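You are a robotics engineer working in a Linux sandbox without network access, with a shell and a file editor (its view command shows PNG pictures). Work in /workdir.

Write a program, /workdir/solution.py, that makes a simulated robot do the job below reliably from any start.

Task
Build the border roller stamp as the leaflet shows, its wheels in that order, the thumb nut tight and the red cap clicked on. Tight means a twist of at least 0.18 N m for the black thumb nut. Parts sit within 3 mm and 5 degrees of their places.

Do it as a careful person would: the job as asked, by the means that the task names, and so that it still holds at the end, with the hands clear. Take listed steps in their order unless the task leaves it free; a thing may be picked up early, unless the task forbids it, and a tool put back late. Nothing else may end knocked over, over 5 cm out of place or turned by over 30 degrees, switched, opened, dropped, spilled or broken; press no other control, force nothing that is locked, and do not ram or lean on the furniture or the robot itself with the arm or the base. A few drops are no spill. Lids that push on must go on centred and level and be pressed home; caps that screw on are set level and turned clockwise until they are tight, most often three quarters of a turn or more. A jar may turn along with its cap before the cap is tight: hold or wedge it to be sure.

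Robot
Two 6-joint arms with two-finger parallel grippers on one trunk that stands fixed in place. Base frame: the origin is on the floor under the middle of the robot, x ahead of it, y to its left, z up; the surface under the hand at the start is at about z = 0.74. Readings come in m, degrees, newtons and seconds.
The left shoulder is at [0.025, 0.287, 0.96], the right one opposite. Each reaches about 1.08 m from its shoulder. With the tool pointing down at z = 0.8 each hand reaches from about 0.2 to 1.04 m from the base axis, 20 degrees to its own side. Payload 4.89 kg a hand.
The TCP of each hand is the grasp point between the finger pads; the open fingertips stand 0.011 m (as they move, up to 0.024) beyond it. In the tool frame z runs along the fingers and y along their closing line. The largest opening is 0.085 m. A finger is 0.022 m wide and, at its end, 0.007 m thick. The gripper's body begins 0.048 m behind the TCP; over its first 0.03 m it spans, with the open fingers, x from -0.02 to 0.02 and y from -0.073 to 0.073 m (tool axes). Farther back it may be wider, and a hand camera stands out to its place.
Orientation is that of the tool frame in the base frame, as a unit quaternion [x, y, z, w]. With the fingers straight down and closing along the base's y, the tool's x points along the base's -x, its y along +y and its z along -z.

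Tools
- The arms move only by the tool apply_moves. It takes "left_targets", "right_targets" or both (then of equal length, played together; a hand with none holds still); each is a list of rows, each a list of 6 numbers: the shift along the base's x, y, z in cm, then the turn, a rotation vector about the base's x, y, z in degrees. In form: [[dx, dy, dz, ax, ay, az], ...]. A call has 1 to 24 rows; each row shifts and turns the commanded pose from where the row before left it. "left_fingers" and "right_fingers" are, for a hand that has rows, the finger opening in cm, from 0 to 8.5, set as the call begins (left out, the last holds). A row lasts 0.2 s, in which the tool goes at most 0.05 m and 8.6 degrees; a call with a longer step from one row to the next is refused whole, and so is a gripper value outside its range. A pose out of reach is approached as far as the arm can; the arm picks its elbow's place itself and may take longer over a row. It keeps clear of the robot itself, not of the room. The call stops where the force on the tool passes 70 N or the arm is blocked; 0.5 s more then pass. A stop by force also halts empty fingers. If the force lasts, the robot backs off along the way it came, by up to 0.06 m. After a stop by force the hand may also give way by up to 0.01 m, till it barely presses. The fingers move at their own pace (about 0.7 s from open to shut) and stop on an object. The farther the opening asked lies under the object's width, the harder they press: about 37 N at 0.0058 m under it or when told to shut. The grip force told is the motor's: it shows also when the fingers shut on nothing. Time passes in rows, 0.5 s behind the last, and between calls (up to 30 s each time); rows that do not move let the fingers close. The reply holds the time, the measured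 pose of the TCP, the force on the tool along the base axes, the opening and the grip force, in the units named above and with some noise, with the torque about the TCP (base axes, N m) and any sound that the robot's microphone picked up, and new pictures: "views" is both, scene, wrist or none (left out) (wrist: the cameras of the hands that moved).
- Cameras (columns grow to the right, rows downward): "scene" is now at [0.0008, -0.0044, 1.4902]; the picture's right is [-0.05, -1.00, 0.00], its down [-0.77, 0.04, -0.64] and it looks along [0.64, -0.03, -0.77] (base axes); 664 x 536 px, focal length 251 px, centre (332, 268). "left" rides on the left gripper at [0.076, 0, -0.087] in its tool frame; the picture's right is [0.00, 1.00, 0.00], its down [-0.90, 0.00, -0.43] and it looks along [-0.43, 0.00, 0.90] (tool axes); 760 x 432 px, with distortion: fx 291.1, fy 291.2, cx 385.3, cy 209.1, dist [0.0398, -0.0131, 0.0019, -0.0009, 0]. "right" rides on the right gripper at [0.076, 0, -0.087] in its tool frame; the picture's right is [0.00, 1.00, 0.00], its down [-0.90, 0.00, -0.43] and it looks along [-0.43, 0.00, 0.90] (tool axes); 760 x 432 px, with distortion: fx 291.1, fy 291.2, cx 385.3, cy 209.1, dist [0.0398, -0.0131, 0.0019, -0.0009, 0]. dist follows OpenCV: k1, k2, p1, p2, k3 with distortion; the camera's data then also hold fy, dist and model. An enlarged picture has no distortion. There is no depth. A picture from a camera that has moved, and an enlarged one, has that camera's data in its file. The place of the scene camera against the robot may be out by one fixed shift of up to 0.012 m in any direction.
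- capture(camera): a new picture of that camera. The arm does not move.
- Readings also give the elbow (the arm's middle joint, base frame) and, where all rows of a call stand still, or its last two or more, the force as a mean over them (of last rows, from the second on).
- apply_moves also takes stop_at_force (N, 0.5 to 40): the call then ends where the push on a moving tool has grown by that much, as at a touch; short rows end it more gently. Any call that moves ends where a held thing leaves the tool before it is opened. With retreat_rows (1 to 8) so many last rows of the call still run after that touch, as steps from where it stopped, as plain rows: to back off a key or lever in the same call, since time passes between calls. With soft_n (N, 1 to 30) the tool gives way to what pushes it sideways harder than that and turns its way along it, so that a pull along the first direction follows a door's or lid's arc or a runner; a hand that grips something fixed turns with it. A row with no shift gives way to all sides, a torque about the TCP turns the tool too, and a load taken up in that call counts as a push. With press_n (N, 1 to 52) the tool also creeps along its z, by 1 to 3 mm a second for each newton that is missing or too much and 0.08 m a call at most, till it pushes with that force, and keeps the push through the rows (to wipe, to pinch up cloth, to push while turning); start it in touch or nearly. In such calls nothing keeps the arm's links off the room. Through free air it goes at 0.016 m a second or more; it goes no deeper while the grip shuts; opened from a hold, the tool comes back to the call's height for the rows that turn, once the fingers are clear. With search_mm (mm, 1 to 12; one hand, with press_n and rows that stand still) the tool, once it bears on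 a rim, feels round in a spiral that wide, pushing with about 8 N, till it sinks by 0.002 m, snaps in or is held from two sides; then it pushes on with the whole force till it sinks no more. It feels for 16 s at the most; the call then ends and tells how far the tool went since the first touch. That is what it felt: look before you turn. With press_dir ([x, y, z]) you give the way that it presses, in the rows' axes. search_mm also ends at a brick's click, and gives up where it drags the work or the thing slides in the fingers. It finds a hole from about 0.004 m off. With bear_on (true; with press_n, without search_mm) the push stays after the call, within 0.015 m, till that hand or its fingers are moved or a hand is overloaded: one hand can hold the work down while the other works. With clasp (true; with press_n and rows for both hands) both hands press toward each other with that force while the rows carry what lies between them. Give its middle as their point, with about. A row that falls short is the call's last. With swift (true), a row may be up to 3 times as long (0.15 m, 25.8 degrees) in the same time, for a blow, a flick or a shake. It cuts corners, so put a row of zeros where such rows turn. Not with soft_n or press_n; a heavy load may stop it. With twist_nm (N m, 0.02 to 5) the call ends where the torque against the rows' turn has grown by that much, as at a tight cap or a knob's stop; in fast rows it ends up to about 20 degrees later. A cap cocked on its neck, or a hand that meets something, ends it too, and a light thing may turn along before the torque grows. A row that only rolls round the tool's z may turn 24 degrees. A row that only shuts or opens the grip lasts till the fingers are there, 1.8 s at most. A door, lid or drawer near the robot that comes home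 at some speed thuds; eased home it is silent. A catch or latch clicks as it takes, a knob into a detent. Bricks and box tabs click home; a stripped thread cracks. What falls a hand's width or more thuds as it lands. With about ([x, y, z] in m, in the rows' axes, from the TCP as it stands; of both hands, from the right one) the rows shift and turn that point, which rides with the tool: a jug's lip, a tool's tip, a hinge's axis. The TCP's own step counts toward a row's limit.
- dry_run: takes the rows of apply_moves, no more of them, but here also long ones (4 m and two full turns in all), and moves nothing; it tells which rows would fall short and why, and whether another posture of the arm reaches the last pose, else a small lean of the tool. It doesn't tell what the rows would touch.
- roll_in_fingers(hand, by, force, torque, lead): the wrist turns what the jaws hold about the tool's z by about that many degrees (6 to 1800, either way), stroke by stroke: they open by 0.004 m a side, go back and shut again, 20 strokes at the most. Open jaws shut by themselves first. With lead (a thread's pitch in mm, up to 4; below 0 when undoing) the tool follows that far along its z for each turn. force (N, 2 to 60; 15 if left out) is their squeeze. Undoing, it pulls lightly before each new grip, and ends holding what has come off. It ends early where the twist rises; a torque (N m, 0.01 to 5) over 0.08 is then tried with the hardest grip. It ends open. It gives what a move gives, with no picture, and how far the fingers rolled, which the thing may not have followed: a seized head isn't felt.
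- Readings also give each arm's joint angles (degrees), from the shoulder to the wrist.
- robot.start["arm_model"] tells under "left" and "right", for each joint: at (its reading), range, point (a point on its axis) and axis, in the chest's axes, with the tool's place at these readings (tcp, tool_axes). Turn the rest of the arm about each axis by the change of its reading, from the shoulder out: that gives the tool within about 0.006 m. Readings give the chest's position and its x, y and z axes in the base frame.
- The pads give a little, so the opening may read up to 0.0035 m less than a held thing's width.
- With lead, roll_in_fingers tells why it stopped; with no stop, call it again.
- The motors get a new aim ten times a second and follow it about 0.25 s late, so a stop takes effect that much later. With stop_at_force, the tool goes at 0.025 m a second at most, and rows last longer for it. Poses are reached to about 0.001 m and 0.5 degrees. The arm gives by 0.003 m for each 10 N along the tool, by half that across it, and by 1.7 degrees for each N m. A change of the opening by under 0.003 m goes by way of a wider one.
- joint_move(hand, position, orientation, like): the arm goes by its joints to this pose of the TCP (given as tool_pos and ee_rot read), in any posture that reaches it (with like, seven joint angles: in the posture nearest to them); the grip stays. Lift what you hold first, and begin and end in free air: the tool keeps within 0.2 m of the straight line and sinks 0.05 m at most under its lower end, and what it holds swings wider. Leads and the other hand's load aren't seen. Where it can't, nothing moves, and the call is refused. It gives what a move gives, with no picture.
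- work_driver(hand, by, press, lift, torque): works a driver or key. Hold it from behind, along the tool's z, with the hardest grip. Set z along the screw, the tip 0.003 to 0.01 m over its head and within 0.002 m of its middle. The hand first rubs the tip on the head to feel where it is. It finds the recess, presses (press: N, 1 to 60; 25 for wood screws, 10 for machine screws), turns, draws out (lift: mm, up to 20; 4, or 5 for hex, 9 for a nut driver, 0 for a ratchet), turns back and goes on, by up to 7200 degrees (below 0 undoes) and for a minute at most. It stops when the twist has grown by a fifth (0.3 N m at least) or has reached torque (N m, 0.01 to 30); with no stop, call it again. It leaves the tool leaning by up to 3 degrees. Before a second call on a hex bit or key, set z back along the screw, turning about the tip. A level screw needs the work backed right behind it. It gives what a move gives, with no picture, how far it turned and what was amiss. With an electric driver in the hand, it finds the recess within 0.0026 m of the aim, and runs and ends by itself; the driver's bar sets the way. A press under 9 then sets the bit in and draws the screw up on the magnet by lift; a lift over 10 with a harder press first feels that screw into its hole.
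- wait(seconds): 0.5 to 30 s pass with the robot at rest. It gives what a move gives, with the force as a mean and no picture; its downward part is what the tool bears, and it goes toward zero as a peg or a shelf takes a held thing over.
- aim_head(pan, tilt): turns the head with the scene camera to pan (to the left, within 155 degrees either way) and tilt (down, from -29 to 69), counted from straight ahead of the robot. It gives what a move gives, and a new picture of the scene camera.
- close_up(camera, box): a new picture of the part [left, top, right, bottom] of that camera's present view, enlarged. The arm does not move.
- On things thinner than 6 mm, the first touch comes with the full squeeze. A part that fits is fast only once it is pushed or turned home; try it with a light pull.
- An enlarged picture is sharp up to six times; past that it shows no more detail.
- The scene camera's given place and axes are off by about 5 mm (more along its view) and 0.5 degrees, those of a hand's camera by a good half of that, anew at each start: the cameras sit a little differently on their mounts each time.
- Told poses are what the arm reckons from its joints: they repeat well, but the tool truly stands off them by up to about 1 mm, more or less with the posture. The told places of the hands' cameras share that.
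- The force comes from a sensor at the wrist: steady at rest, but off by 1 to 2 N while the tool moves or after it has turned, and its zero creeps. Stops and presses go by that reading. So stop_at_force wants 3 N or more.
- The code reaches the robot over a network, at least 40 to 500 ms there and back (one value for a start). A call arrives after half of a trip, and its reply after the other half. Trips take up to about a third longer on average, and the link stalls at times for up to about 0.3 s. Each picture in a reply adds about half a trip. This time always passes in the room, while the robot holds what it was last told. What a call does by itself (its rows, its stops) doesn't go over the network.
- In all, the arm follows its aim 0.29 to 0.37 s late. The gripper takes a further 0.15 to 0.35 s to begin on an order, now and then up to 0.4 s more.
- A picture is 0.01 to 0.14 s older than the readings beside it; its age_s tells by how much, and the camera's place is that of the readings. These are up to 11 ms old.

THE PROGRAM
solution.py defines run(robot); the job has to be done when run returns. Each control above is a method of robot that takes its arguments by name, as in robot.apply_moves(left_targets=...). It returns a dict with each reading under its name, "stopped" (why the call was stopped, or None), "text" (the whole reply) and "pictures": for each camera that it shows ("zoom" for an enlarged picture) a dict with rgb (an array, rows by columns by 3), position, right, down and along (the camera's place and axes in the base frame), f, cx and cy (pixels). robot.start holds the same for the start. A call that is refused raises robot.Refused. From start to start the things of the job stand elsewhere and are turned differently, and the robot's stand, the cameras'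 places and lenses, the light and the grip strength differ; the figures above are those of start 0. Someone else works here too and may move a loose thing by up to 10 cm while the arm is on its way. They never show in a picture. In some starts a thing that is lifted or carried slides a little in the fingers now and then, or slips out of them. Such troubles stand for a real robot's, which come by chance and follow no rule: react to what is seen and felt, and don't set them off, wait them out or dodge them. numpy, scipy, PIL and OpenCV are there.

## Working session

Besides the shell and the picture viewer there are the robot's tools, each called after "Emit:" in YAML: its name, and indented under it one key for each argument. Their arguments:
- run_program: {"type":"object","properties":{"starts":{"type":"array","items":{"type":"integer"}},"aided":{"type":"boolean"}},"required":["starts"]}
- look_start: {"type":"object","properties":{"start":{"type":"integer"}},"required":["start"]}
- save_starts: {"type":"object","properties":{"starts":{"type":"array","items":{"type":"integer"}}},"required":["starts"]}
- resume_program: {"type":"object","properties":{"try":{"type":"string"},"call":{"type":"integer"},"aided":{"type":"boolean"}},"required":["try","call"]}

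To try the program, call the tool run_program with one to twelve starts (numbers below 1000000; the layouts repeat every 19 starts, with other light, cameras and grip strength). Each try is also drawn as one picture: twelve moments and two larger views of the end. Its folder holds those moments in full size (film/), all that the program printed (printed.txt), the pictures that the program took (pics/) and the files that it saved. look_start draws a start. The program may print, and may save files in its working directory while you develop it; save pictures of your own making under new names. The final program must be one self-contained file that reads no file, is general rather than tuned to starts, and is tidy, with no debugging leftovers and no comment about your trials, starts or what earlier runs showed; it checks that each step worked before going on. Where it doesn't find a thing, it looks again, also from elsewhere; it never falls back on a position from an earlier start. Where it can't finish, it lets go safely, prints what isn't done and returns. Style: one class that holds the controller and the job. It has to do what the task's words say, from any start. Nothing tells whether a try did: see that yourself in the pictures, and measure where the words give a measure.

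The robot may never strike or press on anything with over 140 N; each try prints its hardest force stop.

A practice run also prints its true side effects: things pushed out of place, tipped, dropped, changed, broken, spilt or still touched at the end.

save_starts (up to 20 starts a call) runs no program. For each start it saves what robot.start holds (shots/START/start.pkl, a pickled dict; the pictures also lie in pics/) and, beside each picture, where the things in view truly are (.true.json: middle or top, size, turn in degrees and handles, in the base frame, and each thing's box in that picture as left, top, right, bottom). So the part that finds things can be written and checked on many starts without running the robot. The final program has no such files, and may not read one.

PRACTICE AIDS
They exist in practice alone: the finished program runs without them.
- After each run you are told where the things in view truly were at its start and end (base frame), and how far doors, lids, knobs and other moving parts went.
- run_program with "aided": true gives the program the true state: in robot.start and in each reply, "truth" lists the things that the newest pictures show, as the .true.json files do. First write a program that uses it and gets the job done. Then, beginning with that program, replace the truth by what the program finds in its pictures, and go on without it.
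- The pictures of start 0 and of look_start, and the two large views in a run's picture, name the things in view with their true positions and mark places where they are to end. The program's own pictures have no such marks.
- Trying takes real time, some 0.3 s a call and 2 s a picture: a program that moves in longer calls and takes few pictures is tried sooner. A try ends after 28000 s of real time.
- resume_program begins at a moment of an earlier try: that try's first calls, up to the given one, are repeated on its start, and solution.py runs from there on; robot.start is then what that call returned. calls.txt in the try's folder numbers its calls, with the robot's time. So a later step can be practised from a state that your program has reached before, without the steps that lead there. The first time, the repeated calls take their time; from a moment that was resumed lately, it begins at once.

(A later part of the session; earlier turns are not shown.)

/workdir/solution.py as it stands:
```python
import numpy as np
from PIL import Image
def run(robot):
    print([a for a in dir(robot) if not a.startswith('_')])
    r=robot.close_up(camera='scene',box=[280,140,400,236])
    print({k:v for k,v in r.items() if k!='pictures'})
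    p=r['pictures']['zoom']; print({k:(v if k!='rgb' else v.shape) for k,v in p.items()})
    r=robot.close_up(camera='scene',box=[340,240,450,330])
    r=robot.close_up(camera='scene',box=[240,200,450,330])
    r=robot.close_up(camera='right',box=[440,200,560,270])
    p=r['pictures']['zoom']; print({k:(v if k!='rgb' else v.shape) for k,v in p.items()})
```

View /workdir/pics/m.png

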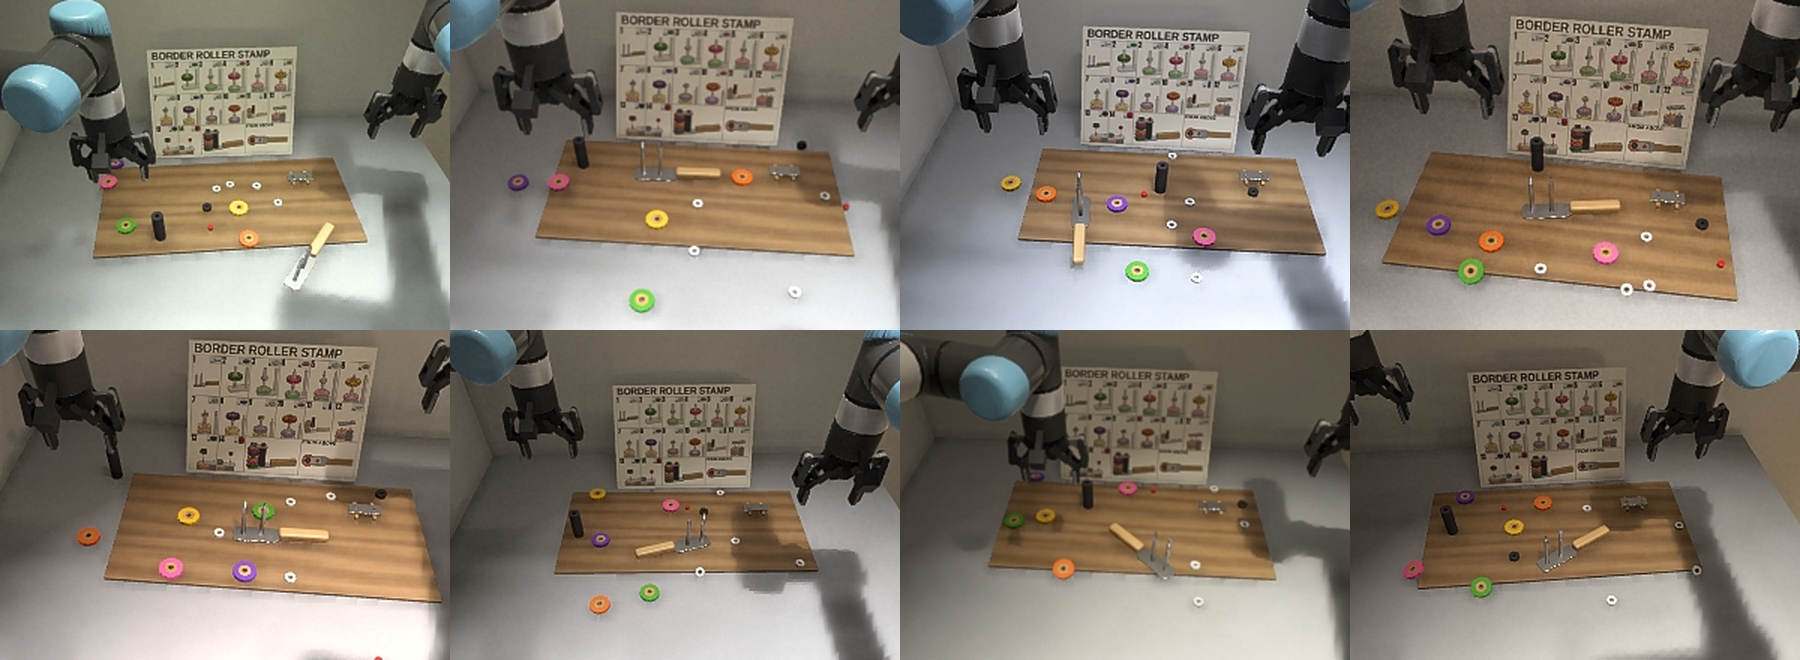

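```bash
cd /workdir; mkdir -p dev; cat > dev/base.py <<'E'
import numpy as np, cv2, pickle, time
from scipy.spatial.transform import Rotation as Rot
np.set_printoptions(precision=4,suppress=True,linewidth=200)
DOWN=np.diag([-1.,1,-1])
def Rz(a): return Rot.from_euler('z',a,degrees=True).as_matrix()
def Ry(a): return Rot.from_euler('y',a,degrees=True).as_matrix()
def Rx(a): return Rot.from_euler('x',a,degrees=True).as_matrix()
class B:
    def __init__(s,robot):
        s.r=robot; s.st=dict(robot.start); s.truth=robot.start.get('truth'); s.log=[]
    def upd(s,r):
        s.st.update(r)
        if r.get('truth'): s.truth=r['truth']
        return r
    def pose(s,h): return np.array(s.st[h+'_tool_pos']),Rot.from_quat(s.st[h+'_ee_rot']).as_matrix()
    def go(s,h,p,R=None,f=None,step=0.04,hold=0,**kw):
        p0,R0=s.pose(h)
        if R is None: R=R0
        d=np.array(p)-p0; rv=Rot.from_matrix(R@R0.T).as_rotvec(degrees=True)
        n=int(max(1,np.ceil(np.linalg.norm(d)/step),np.ceil(np.linalg.norm(rv)/8.)))
        rows=[list(np.r_[d*100/n,rv/n])]*n+[[0]*6]*hold
        while rows:
            a={h+'_targets':[[float(x) for x in r] for r in rows[:24]]}
            if f is not None: a[h+'_fingers']=f
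            r=s.upd(s.r.apply_moves(**a,**kw)); rows=rows[24:]
            if r['stopped']: break
        p1,R1=s.pose(h)
        print('go',h,np.array(p),'err mm',(p1-p)*1000,'rot',Rot.from_matrix(R1@R.T).as_rotvec(degrees=True).round(2),'F',r[h+'_ft_force'],'gap',r[h+'_finger_gap'],r[h+'_grip_force'],r['stopped'],'t',r['time_s'])
        return r
    def cam(s,h):
        p,R=s.pose(h); a=np.radians(25.5)
        return p+R@[.076,0,-.087], R@np.array([[0,1,0],[-np.cos(a),0,-np.sin(a)],[-np.sin(a),0,np.cos(a)]]).T
    def cap(s,h,tag=''):
        r=s.upd(s.r.capture(camera=h)); pic=r['pictures'][h]
        s.log.append(dict(pic,tag=tag,hand=h,pose=s.pose(h) if h!='scene' else None,truth=r.get('truth'))); return pic
    def zoom(s,h,P,w,tag=''):
        c,A=s.cam(h); q=A.T@(np.array(P)-c); u=385.3+291.1*q[0]/q[2]; v=209.1+291.1*q[1]/q[2]
        hh=max(36,291*w/2/q[2]); hw=hh*760/432
        u=np.clip(u,hw,760-hw); v=np.clip(v,hh,432-hh)
        r=s.upd(s.r.close_up(camera=h,box=[int(u-hw),int(v-hh),int(u+hw),int(v+hh)])); pic=r['pictures']['zoom']
        s.log.append(dict(pic,tag=tag,hand=h,pose=s.pose(h),truth=r.get('truth'))); return pic
    def thing(s,name,truth=None):
        return [t for t in (truth or s.truth) if name in t['name']]
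    def save(s): pickle.dump(s.log,open('log.pkl','wb'))
E
cat > dev/e1.py <<'E'
def run(robot):
    b=B(robot); T=b.truth
    for box in ([300,125,370,180],[365,130,435,185],[298,175,368,230],[360,178,430,233]):
        robot.close_up(camera='scene',box=box)
    fr=b.thing('frame',T)[0]; c=np.array(fr['centre']); d=Rz(fr['yaw'])[:,0]
    a=c-d*0.065
    # side view of the frame
    r=b.go('left',[a[0]-0.06,a[1],0.90],DOWN); print(r['text'])
    b.cap('left','frame'); b.zoom('left',[a[0],a[1],0.85],0.05,'frame')
    R=Ry(-50)@DOWN
    b.go('left',[a[0]-0.07,a[1],0.90],R)
    b.cap('left','frame'); b.zoom('left',[a[0],a[1],0.845],0.05,'frame'); b.zoom('left',[a[0],a[1],0.80],0.14,'frame')
    b.go('left',[0.5,0.25,0.95],DOWN)
    for n,h in (('orange','left'),('ink','left'),('thumb','right'),('red','right'),('spacer','right'),('bridge','right')):
        t=b.thing(n,T)[0]; c=np.array(t['centre']); c[2]=t['foot_top_z'][1]
        b.go(h,[c[0],c[1],0.93],DOWN)
        b.go(h,[c[0],c[1],c[2]+0.04],DOWN)
        b.zoom(h,c,max(t['size'][0]*1.1,0.03),n)
        b.go(h,[c[0]+0.07,c[1],c[2]+0.04],DOWN) if n!='ink' and n!='bridge' else b.go(h,[c[0]+0.03,c[1],c[2]+0.04],DOWN)
        b.zoom(h,c,max(t['size'][0]*1.1,0.03),n)
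        b.go(h,[c[0],c[1],0.93],DOWN)
    b.save()
E
cat dev/base.py dev/e1.py > solution.py
```

```text
(no output)
```

Emit:
run_program:
  starts: [3]
  aided: true

```text
start 3: the program ran to its end; ended at 45 s after 48 calls; force stops 1, the hardest at 77 N; side effects: none; picture: runs/003_start3/film.png
truly, at the start (base frame, m): roller stamp frame middle [0.624, 0.073, 0.802], turned -81.0 degrees; green stamp wheel middle [0.447, 0.244, 0.753], turned -15.0 degrees; white spacer ring middle [0.57, -0.086, 0.753], turned -136.0 degrees; pink stamp wheel middle [0.52, -0.007, 0.754], turned -61.0 degrees; white spacer ring middle [0.446, -0.051, 0.75], turned -97.0 degrees; yellow stamp wheel middle [0.583, 0.463, 0.745], turned 160.0 degrees; white spacer ring middle [0.468, 0.114, 0.753], turned 172.0 degrees; purple stamp wheel middle [0.548, 0.338, 0.754], turned -130.0 degrees; white spacer ring middle [0.456, -0.092, 0.753], turned -110.0 degrees; orange stamp wheel middle [0.52, 0.221, 0.754], turned 8.0 degrees; black ink roller middle [0.745, 0.163, 0.79], turned 125.0 degrees; steel bridge plate middle [0.68, -0.13, 0.759], turned -90.0 degrees; black thumb nut middle [0.615, -0.199, 0.756], turned 161.0 degrees; red axle cap middle [0.522, -0.229, 0.754], turned 61.0 degrees; roller project board middle [0.61, 0.085, 0.748], turned -90.0 degrees; roller stamp leaflet middle [0.884, 0.034, 0.873], turned -91.0 degrees
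truly, at the end (base frame, m): roller stamp frame middle [0.624, 0.073, 0.802], turned -81.0 degrees; green stamp wheel middle [0.447, 0.244, 0.753], turned -15.0 degrees; white spacer ring middle [0.57, -0.086, 0.753], turned -136.0 degrees; pink stamp wheel middle [0.52, -0.007, 0.754], turned -61.0 degrees; white spacer ring middle [0.446, -0.051, 0.75], turned -97.0 degrees; yellow stamp wheel middle [0.583, 0.463, 0.745], turned 160.0 degrees; white spacer ring middle [0.468, 0.114, 0.753], turned 172.0 degrees; purple stamp wheel middle [0.548, 0.338, 0.754], turned -130.0 degrees; white spacer ring middle [0.456, -0.092, 0.753], turned -110.0 degrees; orange stamp wheel middle [0.52, 0.221, 0.754], turned 8.0 degrees; black ink roller middle [0.745, 0.163, 0.79], turned 125.0 degrees; steel bridge plate middle [0.68, -0.13, 0.759], turned -90.0 degrees; black thumb nut middle [0.615, -0.199, 0.756], turned 161.0 degrees; roller project board middle [0.61, 0.085, 0.748], turned -90.0 degrees; roller stamp leaflet middle [0.884, 0.034, 0.873], turned -91.0 degrees
m [-0.1 -0.1  0.2] rot [ 0.11  0.23 -0.11] F [0.6, 0.3, 0.2] gap 0.0853 0.1 None t 17.6
go left [ 0.55  -0.007  0.799] err mm [ 0.  -0.7 -0.6] rot [-0.34  0.11  0.34] F [1.3, 0.7, -0.6] gap 0.0853 0.0 None t 19.5
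go left [ 0.52  -0.007  0.93 ] err mm [-0.4  0.1  0.8] rot [-0.11 -0.11 -0.11] F [0.7, 0.7, -0.6] gap 0.0853 0.1 None t 21.2
go right [ 0.615 -0.199  0.93 ] err mm [-0.1 -0.2  0.7] rot [0. 0. 0.] F [-0.3, -0.3, 0.3] gap 0.0853 0.1 None t 22.7
go right [ 0.615 -0.199  0.803] err mm [-0.1  0.  -0.7] rot [0. 0. 0.] F [0.0, -0.3, 0.4] gap 0.0853 0.0 None t 24.2
go right [ 0.685 -0.199  0.803] err mm [ 0.7 -0.5  1.2] rot [0.   0.11 0.  ] F [-0.5, 0.0, -0.2] gap 0.0853 0.0 None t 25.5
go right [ 0.615 -0.199  0.93 ] err mm [-0.5 -0.1 -1. ] rot [ 0.   -0.23  0.  ] F [0.0, -0.2, -0.4] gap 0.0853 0.0 None t 27.2
go right [ 0.522 -0.229  0.93 ] err mm [-0.4 -0.2  0.3] rot [ 0.11 -0.23  0.  ] F [0.1, 0.1, -0.1] gap 0.0853 0.0 None t 28.5
go right [ 0.522 -0.229  0.8  ] err mm [0.4 0.2 0.2] rot [0.   0.23 0.  ] F [-0.2, -0.1, 0.3] gap 0.0853 0.0 None t 30.0
go right [ 0.592 -0.229  0.8  ] err mm [ 0.3 -0.2 -0.3] rot [-0.11  0.34  0.  ] F [-0.4, 0.3, -0.1] gap 0.0853 0.0 None t 31.3
go right [ 0.522 -0.229  0.93 ] err mm [-0.4 -0.6  0.1] rot [ 0.11 -0.34  0.  ] F [-0.1, -0.2, 0.0] gap 0.0853 0.1 None t 33.0
go right [ 0.57  -0.086  0.93 ] err mm [-0.1  0.  -0.8] rot [0.57 0.   0.23] F [-2.7, -6.9, -0.7] gap 0.0853 0.1 None t 34.5
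go right [ 0.57  -0.086  0.797] err mm [ 0.   0.4 40.7] rot [-0.46  0.   -0.11] F [-0.2, -0.1, 0.0] gap 0.0853 0.0 None t 35.9
go right [ 0.64  -0.086  0.797] err mm [ 0.   0.7 -0.2] rot [-0.11  0.34 -0.11] F [-0.3, 0.7, 0.4] gap 0.0853 0.1 None t 37.4
go right [ 0.57  -0.086  0.93 ] err mm [ 20.3  -8.7 -41.7] rot [ 0.46  0.8  -0.23] F [1.0, -7.7, 0.6] gap 0.0853 0.0 stopped in row 4 (left hand): the force on the tool passed its limit at 77 N (the readings are from after the stop) (hand on the other arm); the commanded pose is now the measured one t 39.2
go right [ 0.68 -0.13  0.93] err mm [ 0.5  2.  -1.7] rot [-1.03  0.   -0.34] F [-0.5, -0.4, 0.3] gap 0.0853 0.1 None t 40.6
go right [ 0.68  -0.13   0.802] err mm [0.3 0.7 0.6] rot [-0.11 -0.23 -0.46] F [0.0, 0.3, 0.5] gap 0.0853 0.0 None t 42.1
go right [ 0.71  -0.13   0.802] err mm [-0.2 -0.7 -0.6] rot [0.   0.46 0.34] F [-0.2, 0.2, 0.5] gap 0.0853 0.1 None t 43.2
go right [ 0.68 -0.13  0.93] err mm [0.1 0.5 0.2] rot [ 0.11 -0.23 -0.34] F [0.0, 0.0, -0.1] gap 0.0853 0.0 None t 44.9
```

```bash
cd /workdir; head -c 2500 runs/003_start3/printed.txt; ls runs/003_start3 runs/003_start3/pics | tr '\n' ' '
cat > dev/mont.py <<'E'
import sys,cv2,numpy as np
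# usage: mont.py out cols width files...
out,cols,w=sys.argv[1],int(sys.argv[2]),int(sys.argv[3]); ims=[]
for f in sys.argv[4:]:
    i=cv2.imread(f); i=cv2.resize(i,(w,int(i.shape[0]*w/i.shape[1])),interpolation=cv2.INTER_AREA)
    cv2.putText(i,f.split('/')[-1][:-4],(3,14),0,0.45,(0,255,255),1); ims.append(i)
h=max(i.shape[0] for i in ims); ims=[np.pad(i,((0,h-i.shape[0]),(0,0),(0,0))) for i in ims]
while len(ims)%cols: ims.append(ims[0]*0)
cv2.imwrite(out,np.vstack([np.hstack(ims[k:k+cols]) for k in range(0,len(ims),cols)]))
E
cd runs/003_start3/pics; python3 /workdir/dev/mont.py /workdir/pics/m.png 2 664 00[1-4]_zoom.png;  python3 /workdir/dev/mont.py /workdir/pics/m2.png 2 760 005*.png 006*.png 008*.png 009*.png; python3 /workdir/dev/mont.py /workdir/pics/m3.png 3 560 01[0145679]*.png 02[01]*.png
```

```text
go left [0.5538 0.1372 0.9   ] err mm [-0.3318  0.2003  0.    ] rot [0.11 0.23 0.  ] F [1.6, 0.4, 0.1] gap 0.0853 0.1 None t 2.6
time_s: 2.6
left_tool_pos: [0.5535, 0.1374, 0.9]
left_ee_rot: [0.0, 1.0, 0.001, -0.002]
left_ft_force: [1.6, 0.4, 0.1]
left_ft_torque: [-0.06, 0.23, 0.01]
left_finger_gap: 0.0853
left_grip_force: 0.1
left_joint angles: [16.2, 17.9, 0.0, 106.6, 124.3, 90.1, 16.2]
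left_elbow: [0.184, 0.3771, 1.364]
right_tool_pos: [0.5745, -0.189, 1.0528]
right_ee_rot: [0.0, 1.0, 0.0, 0.001]
right_ft_force: [-0.3, -0.1, 0.1]
right_ft_torque: [0.02, -0.03, 0.0]
right_finger_gap: 0.0853
right_grip_force: 0.0
right_joint angles: [10.4, 8.8, 0.0, 93.7, 102.6, 90.0, 10.5]
right_elbow: [0.1229, -0.401, 1.3801]
left joints allow a turn about the tool's z of: [190.0, -150.0]
chest position: [-0.0002, 0.0001, 0.9599]
chest axes: [[1.0, -0.0001, 0.0001], [0.0001, 1.0, 0.0], [-0.0001, 0.0, 1.0]]
head pan, tilt: [6.9, 50.8]
go left [0.5438 0.1372 0.9   ] err mm [0.0682 0.3003 0.2   ] rot [-0.26 -0.31 -0.25] F [-2.1, 0.4, -3.3] gap 0.0853 0.1 None t 5.1
go left [0.5  0.25 0.95] err mm [-0.1  0.5  0. ] rot [ 0.11 -0.11 -0.11] F [0.5, 0.9, 0.4] gap 0.0853 0.1 None t 7.7
go left [0.52  0.221 0.93 ] err mm [-0.3 -0.4 -0.1] rot [ 0.23  0.11 -0.11] F [0.3, 0.1, 0.0] gap 0.0853 0.0 None t 8.8
go left [0.52  0.221 0.799] err mm [0.6 0.2 0.5] rot [ 0.    0.11 -0.11] F [1.0, 0.6, 0.6] gap 0.0853 0.1 None t 10.3
go left [0.59  0.221 0.799] err mm [ 0.4  0.1 -1. ] rot [0.   0.34 0.46] F [0.8, 0.2, 0.2] gap 0.0853 0.1 None t 11.6
go left [0.52  0.221 0.93 ] err mm [-0.7 -0.3  0.4] rot [-0.23 -0.34 -0.11] F [0.5, 0.4, -0.5] gap 0.0853 0.0 None t 13.3
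go left [ 0.52  -0.007  0.93 ] err mm [0.6 0.6 0. ] rot [ 0.23 -0.23 -0.11] F [0.1, 0.4, -0.3] gap 0.0853 0.1 None t 16.1
go left [ 0.52  -0.007  0.799] err mm [-0.1 -0.1  0.2] rot [ 0.11  0.23 -0.11] F [0.6, 0.3, 0.2] gap 0.0853 0.1 None t 17.6
go left [ 0.55  -0.007  0.799] err mm [ 0.  -0.7 -0.6] rot [-0.34  0.11  0.34] F [1.3, 0.7, -0.6] gap 0.0853 0.0 None t 19.5
go left [ 0.52  -0.007  0.93 ] err mm [-0.4  0.1  0.8] rot [-0.11 -0.11 -0.11] F [0.7, 0.7, -0.6] gap 0.0853 0.1 None t 21.2
go right [ 0.615 -0.199  0.93 ] err mm [-0.1 -0.2  0.7] rot [0. 0. 0.] F [-0.3, -0.3, 0.3] gap 0.0853 0.1 None t 22.7
go right [ 0.615 -0.199  0.803] err mm [-0.1  0.  -0.7] rot [0. 0. 0.] F [0.0, -0.3, 0.4] gap 0.0853 0.0 None t 24.2
go right [ 0.685 -0.199  0.803] err mm [ 0.7 -0.5  1.2] rot [0.   0.11 0.  ] F [-0.5, 0.0, -0.2] gap 0.0853 0runs/003_start3: calls.txt film film.png log.pkl pics printed.txt solution.py  runs/003_start3/pics: 000_left.json 000_left.png 000_right.json 000_right.png 000_scene.json 000_scene.png 001_zoom.json 001_zoom.png 002_zoom.json 002_zoom.png 003_zoom.json 003_zoom.png 004_zoom.json 004_zoom.png 006_left.json 006_left.png 007_zoom.json 007_zoom.png 010_left.json 010_left.png 011_zoom.json 011_zoom.png 012_zoom.json 012_zoom.png 017_zoom.json 017_zoom.png 019_zoom.json 019_zoom.png 024_zoom.json 024_zoom.png 026_zoom.json 026_zoom.png 031_zoom.json 031_zoom.png 033_zoom.json 033_zoom.png 038_zoom.json 038_zoom.png 040_zoom.json 040_zoom.png 045_zoom.json 045_zoom.png 047_zoom.json 047_zoom.png 052_zoom.json 052_zoom.png 054_zoom.json 054_zoom.png [ WARN:0@0.006] global loadsave.cpp:275 findDecoder imread_('005*.png'): can't open/read file: check file path/integrity
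Traceback (most recent call last):
  File "/workdir/dev/mont.py", line 5, in <module>
    i=cv2.imread(f); i=cv2.resize(i,(w,int(i.shape[0]*w/i.shape[1])),interpolation=cv2.INTER_AREA)
                                           ^^^^^^^
AttributeError: 'NoneType' object has no attribute 'shape'
[ WARN:0@0.057] global loadsave.cpp:275 findDecoder imread_('02[01]*.png'): can't open/read file: check file path/integrity
Traceback (most recent call last):
  File "/workdir/dev/mont.py", line 5, in <module>
    i=cv2.imread(f); i=cv2.resize(i,(w,int(i.shape[0]*w/i.shape[1])),interpolation=cv2.INTER_AREA)
                                           ^^^^^^^
AttributeError: 'NoneType' object has no attribute 'shape'
```

View /workdir/pics/m.png

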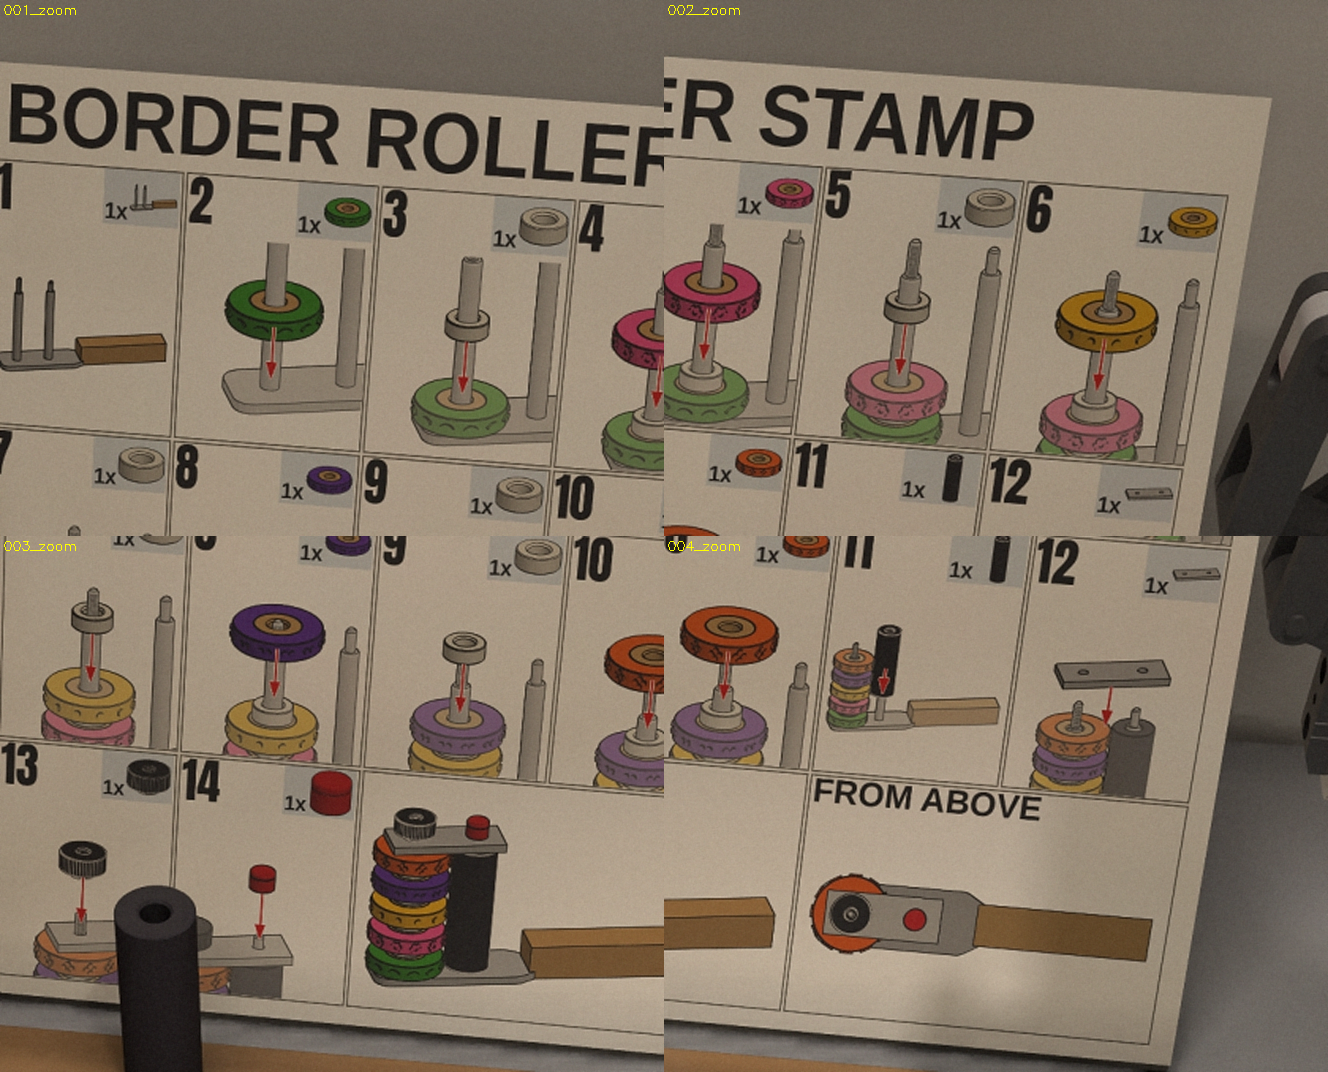

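View /workdir/pics/m2.png

```text
The path /workdir/pics/m2.png does not exist. Please provide a valid path.
```

View /workdir/pics/m3.png

```text
The path /workdir/pics/m3.png does not exist. Please provide a valid path.
```

```bash
cd /workdir/runs/003_start3/pics; python3 /workdir/dev/mont.py /workdir/pics/m2.png 2 760 006*.png 007*.png 011*.png 012*.png; python3 /workdir/dev/mont.py /workdir/pics/m3.png 3 560 017*.png 019*.png 031*.png 033*.png 038*.png 040*.png 047*.png 052*.png 054*.png
```

```text
(no output)
```

View /workdir/pics/m2.png

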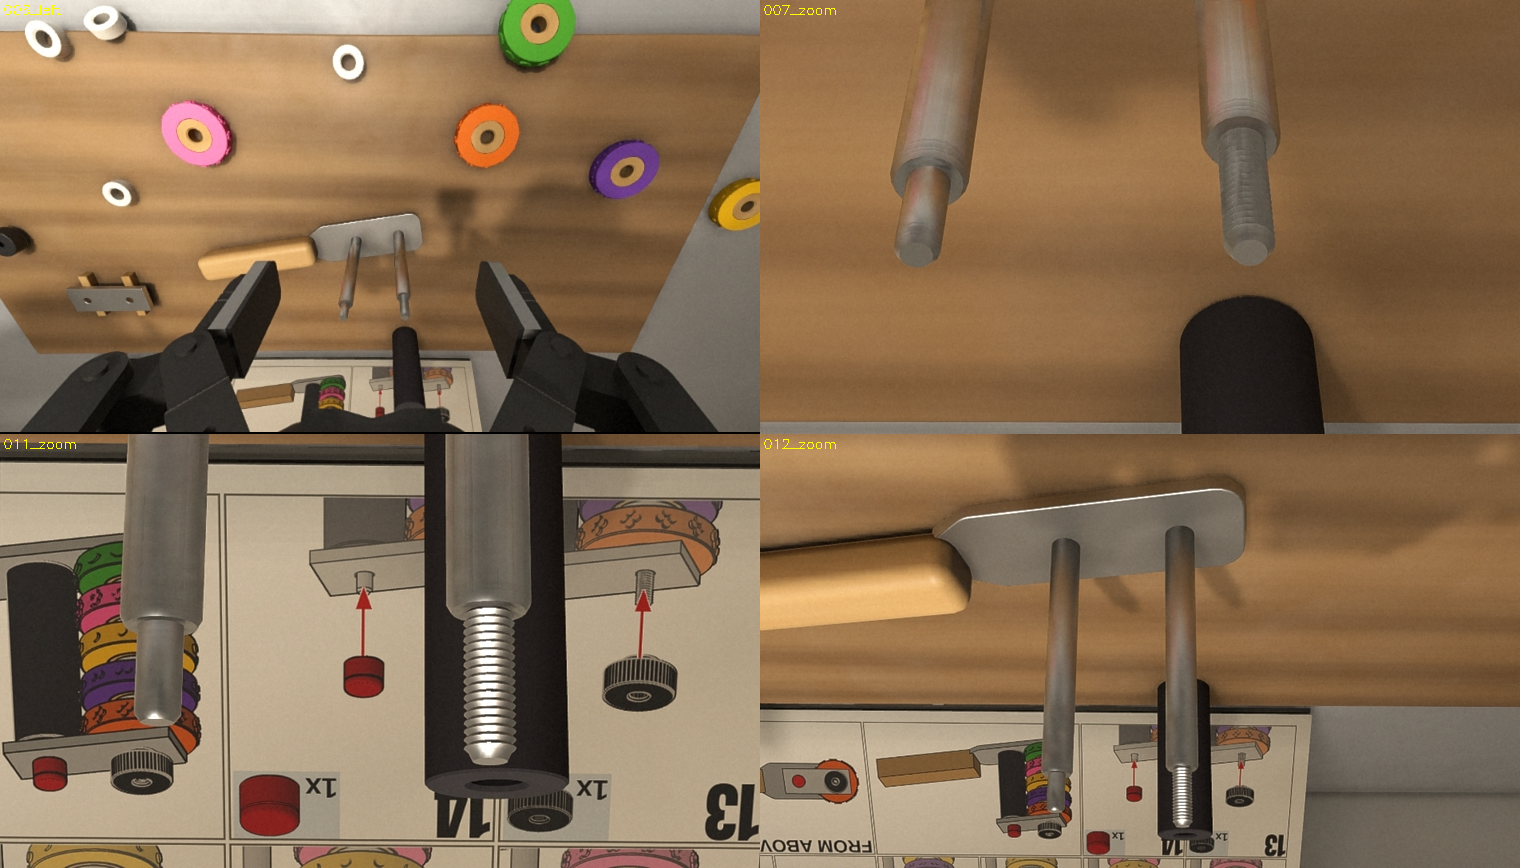

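View /workdir/pics/m3.png

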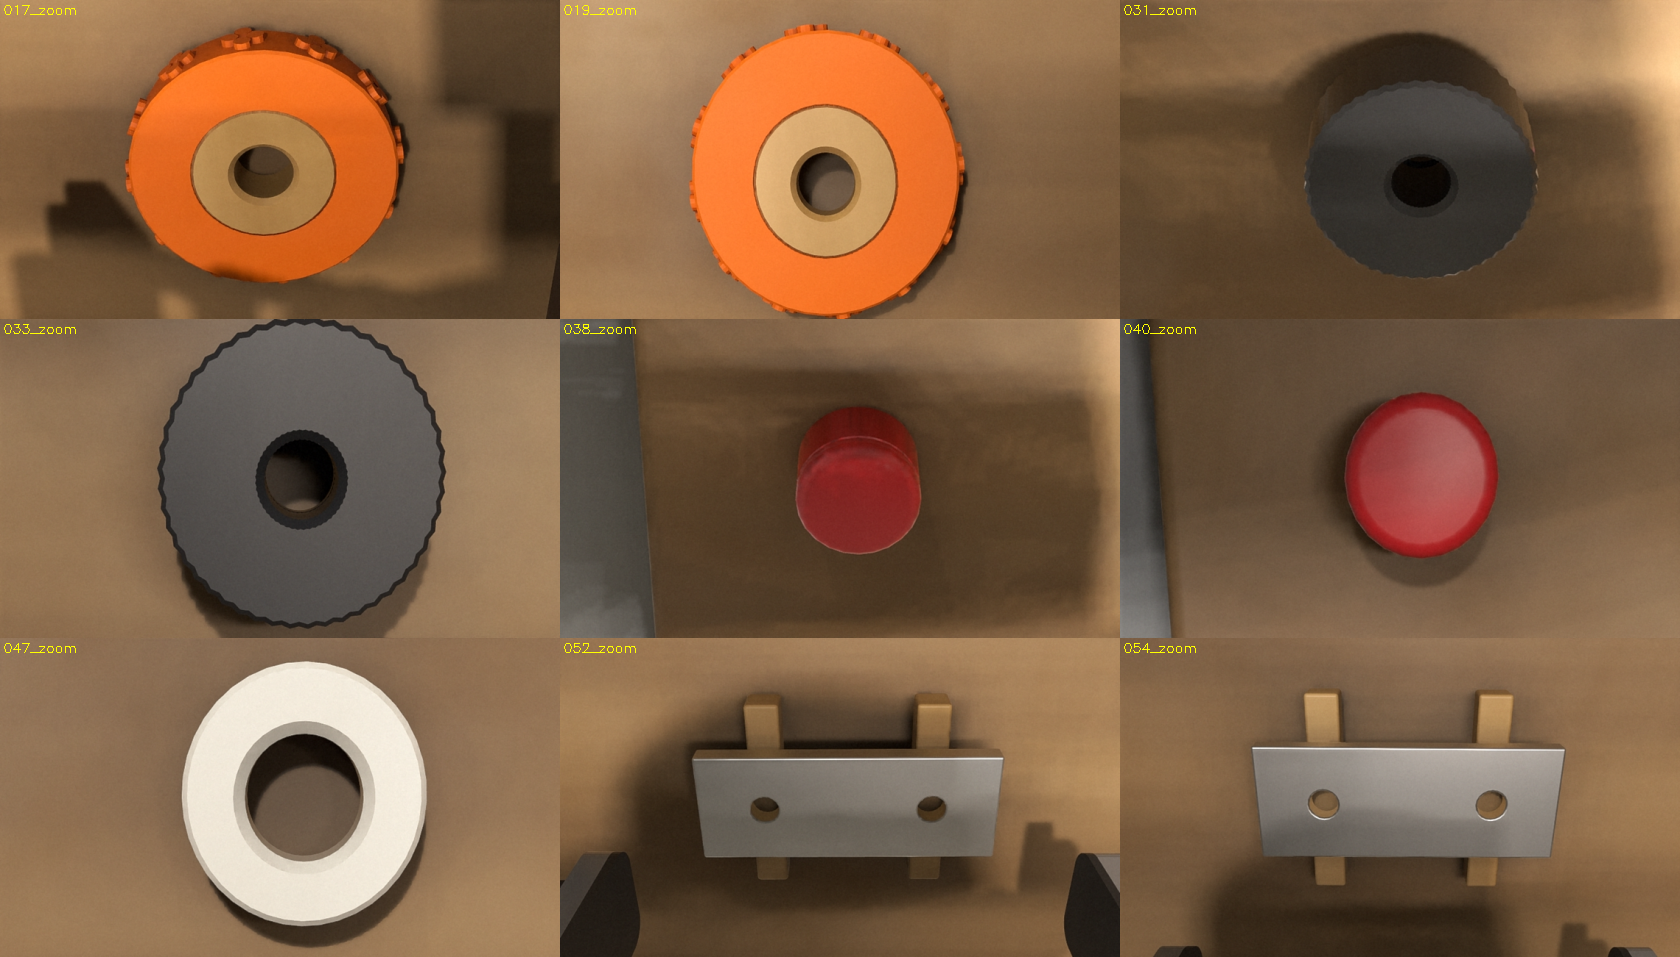

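```bash
cd /workdir; cat > dev/ortho.py <<'E'
import numpy as np, cv2, pickle
def project(pic,P):
    A=np.array([pic['right'],pic['down'],pic['along']]); q=(np.asarray(P)-pic['position'])@A.T
    x=q[...,0]/q[...,2]; y=q[...,1]/q[...,2]
    if 'dist' in pic:
        k1,k2,p1,p2,k3=pic['dist']; r=x*x+y*y; g=1+k1*r+k2*r*r
        x,y=x*g+2*p1*x*y+p2*(r+2*x*x),y*g+p1*(r+2*y*y)+2*p2*x*y
    return np.stack([x*pic['f']+pic['cx'],y*pic.get('fy',pic['f'])+pic['cy']],-1)
def ortho(pic,c,ex,ey,w,h,res,grid=0.005):
    u,v=np.meshgrid(np.arange(-w/2,w/2,res),np.arange(-h/2,h/2,res))
    m=project(pic,np.array(c)+u[...,None]*ex+v[...,None]*ey).astype('f4')
    im=cv2.remap(pic['rgb'],m[...,0],m[...,1],cv2.INTER_LINEAR)[...,::-1].copy()
    if grid:
        for k in range(-60,60):
            x=int(round((k*grid+w/2)/res)); y=int(round((k*grid+h/2)/res))
            if 0<=x<im.shape[1]: im[::4,x]=(255,255,0); cv2.putText(im,str(round(k*grid*1000)),(x,10),0,.35,(0,255,0))
            if 0<=y<im.shape[0]: im[y,::4]=(255,255,0); cv2.putText(im,str(round(k*grid*1000)),(0,y),0,.35,(0,255,0))
    return im
E
cat > /tmp/a.py <<'E'
import sys; sys.path.insert(0,'dev')
from ortho import *
L=pickle.load(open('runs/003_start3/log.pkl','rb'))
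print([(l['tag'],round(l['f'])) for l in L])
for l in L[:6]:
    p,R=l['pose']; print(R.T@(l['position']-p), R.T@l['along'],R.T@l['right'], l['age_s'])
a=np.radians(-81); d=np.array([np.cos(a),np.sin(a),0]); n=np.array([-d[1],d[0],0]); z=np.array([0,0,1.])
c=np.array([.624,.073,.749])
i1=ortho(L[4],c-d*.065+z*.05,d,-z,.12,.13,.00015)
i2=ortho(L[3],c-d*.065+z*.09,d,-z,.07,.065,.000075)
i3=ortho(L[0],c+z*.005,d,-n,.26,.07,.00015,0.01)
top=np.hstack([i1[:866],i2[:866]])
cv2.imwrite('pics/m.png',np.vstack([top[:,:1733],i3[:,:1733]]))
E
python3 /tmp/a.py
```

```text
[('frame', 291), ('frame', 1576), ('frame', 291), ('frame', 1667), ('frame', 637), ('orange', 1163), ('orange', 921), ('ink', 1163), ('ink', 1059), ('thumb', 1745), ('thumb', 1709), ('red', 1745), ('red', 1696), ('spacer', 1745), ('spacer', 1709), ('bridge', 811), ('bridge', 740)]
[ 0.07644899  0.00017449 -0.08709473] [-4.29715379e-01 -4.07689362e-04  9.02989362e-01] [-2.97597612e-04  1.00000120e+00  3.98806006e-04] 0.039
[ 0.07675019  0.00047509 -0.08739292] [-0.43091337 -0.00140668  0.90248257] [-3.01597592e-04  9.99999201e-01  1.39879601e-03] 0.02
[ 7.5645433e-02 -9.4988296e-05 -8.7706325e-02] [-0.42897163  0.00125752  0.9033624 ] [-0.00103856  1.00000761 -0.00185153] 0.042
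[ 7.57223848e-02 -9.45301402e-05 -8.76424640e-02] [-0.42897178  0.00145752  0.90336114] [-0.00120555  1.0000058  -0.00212007] 0.032
[ 7.57993366e-02 -9.40719845e-05 -8.75786031e-02] [-0.42897185  0.00155752  0.90336051] [-0.00129559  1.00000444 -0.00232474] 0.023
[ 7.70750920e-02  4.60249080e-05 -8.73460249e-02] [-4.28806888e-01  8.55806888e-04  9.03444193e-01] [ 3.01402797e-04  1.00000140e+00 -7.01398597e-04] 0.031
```

View /workdir/pics/m.png

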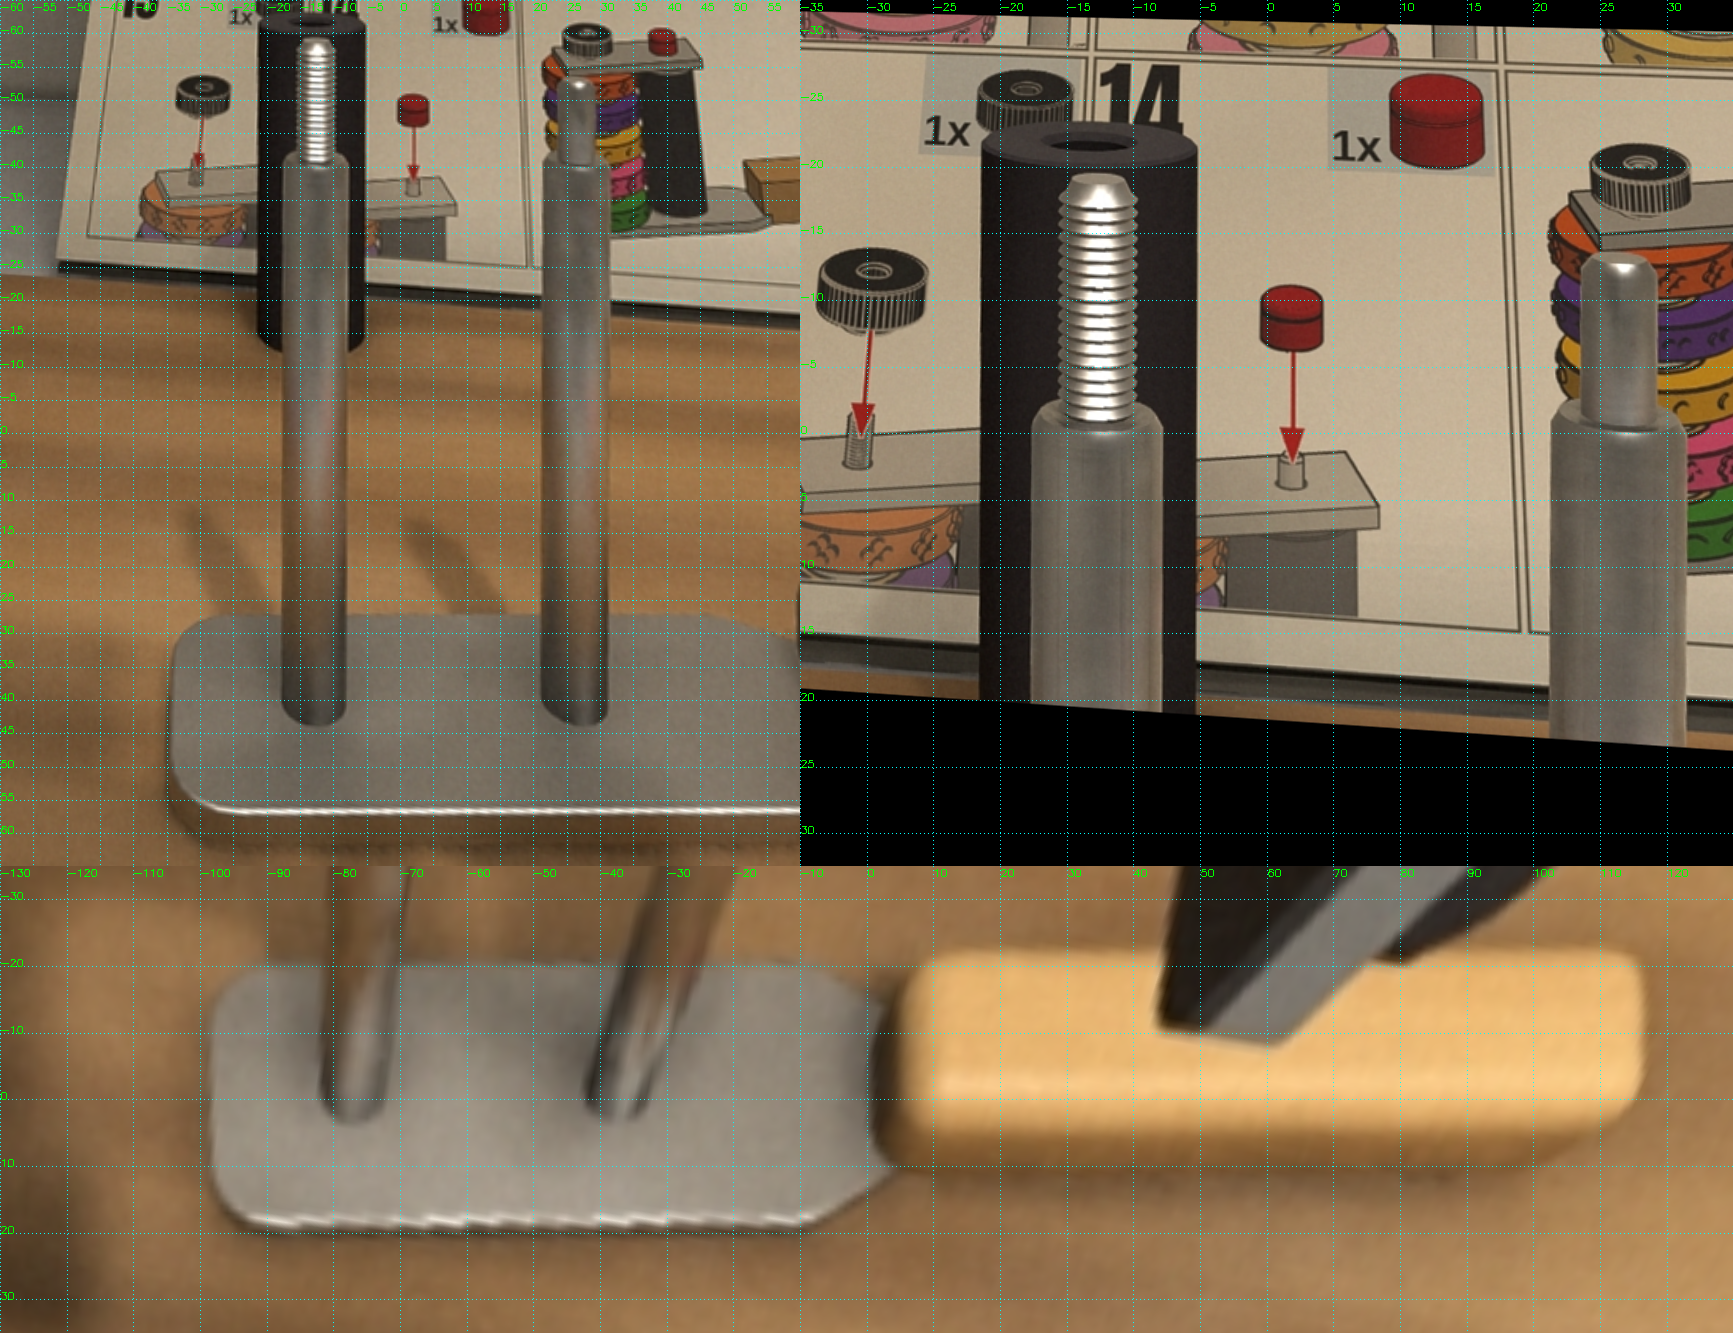

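```bash
cd /workdir; cat > dev/e2.py <<'E'
def run(robot):
    b=B(robot); T=b.truth; h='left'
    P=np.array([0.45,0.25,0.80])
    b.go(h,P,DOWN)
    def show(tag,r): print(tag,(np.array(r[h+'_tool_pos'])-P)*1000,r[h+'_ee_rot'],r[h+'_ft_force'],r[h+'_finger_gap'],r['time_s'],r['stopped'])
    for k in range(4): show('wait',b.upd(robot.wait(seconds=0.5)))
    for k in range(3): show('zero',b.upd(robot.apply_moves(left_targets=[[0]*6])))
    for k in range(6): show('+x.3',b.upd(robot.apply_moves(left_targets=[[0.03,0,0,0,0,0]])))
    for k in range(6): show('-x.3',b.upd(robot.apply_moves(left_targets=[[-0.03,0,0,0,0,0]])))
    for k in range(3): show('+y.3',b.upd(robot.apply_moves(left_targets=[[0,0.03,0,0,0,0]])))
    for k in range(3): show('-y.3',b.upd(robot.apply_moves(left_targets=[[0,-0.03,0,0,0,0]])))
    for k in range(2):
        show('up',b.upd(robot.apply_moves(left_targets=[[2,2,2,0,0,5]]*3)))
        show('down',b.upd(robot.apply_moves(left_targets=[[-2,-2,-2,0,0,-5]]*3)))
        for k in range(3): show('wait',b.upd(robot.wait(seconds=0.5)))
    for k in range(4): show('-z5',b.upd(robot.apply_moves(left_targets=[[0,0,-0.25,0,0,0]]*2)))
    for f in (8.5,7,6,5,4,2.8,2.2,1.4,0):
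        b.go(h,[0.45,0.25,0.772],DOWN,f=f,hold=4)
        r=b.go(h,[0.45,0.25,0.745],DOWN,step=0.0012,stop_at_force=3)
        r=b.upd(robot.wait(seconds=1)); print('TOUCH',f,r[h+'_tool_pos'],r[h+'_ft_force'],r[h+'_finger_gap'])
    print(r['text'])
    b.go(h,[0.45,0.25,0.85],DOWN)
    for f in (0,2.2,5,8.5):
        b.go(h,[0.45,0.25,0.85],DOWN,f=f,hold=4); b.cap(h)
    b.save()
E
cat dev/base.py dev/e2.py > solution.py
```

```text
(no output)
```

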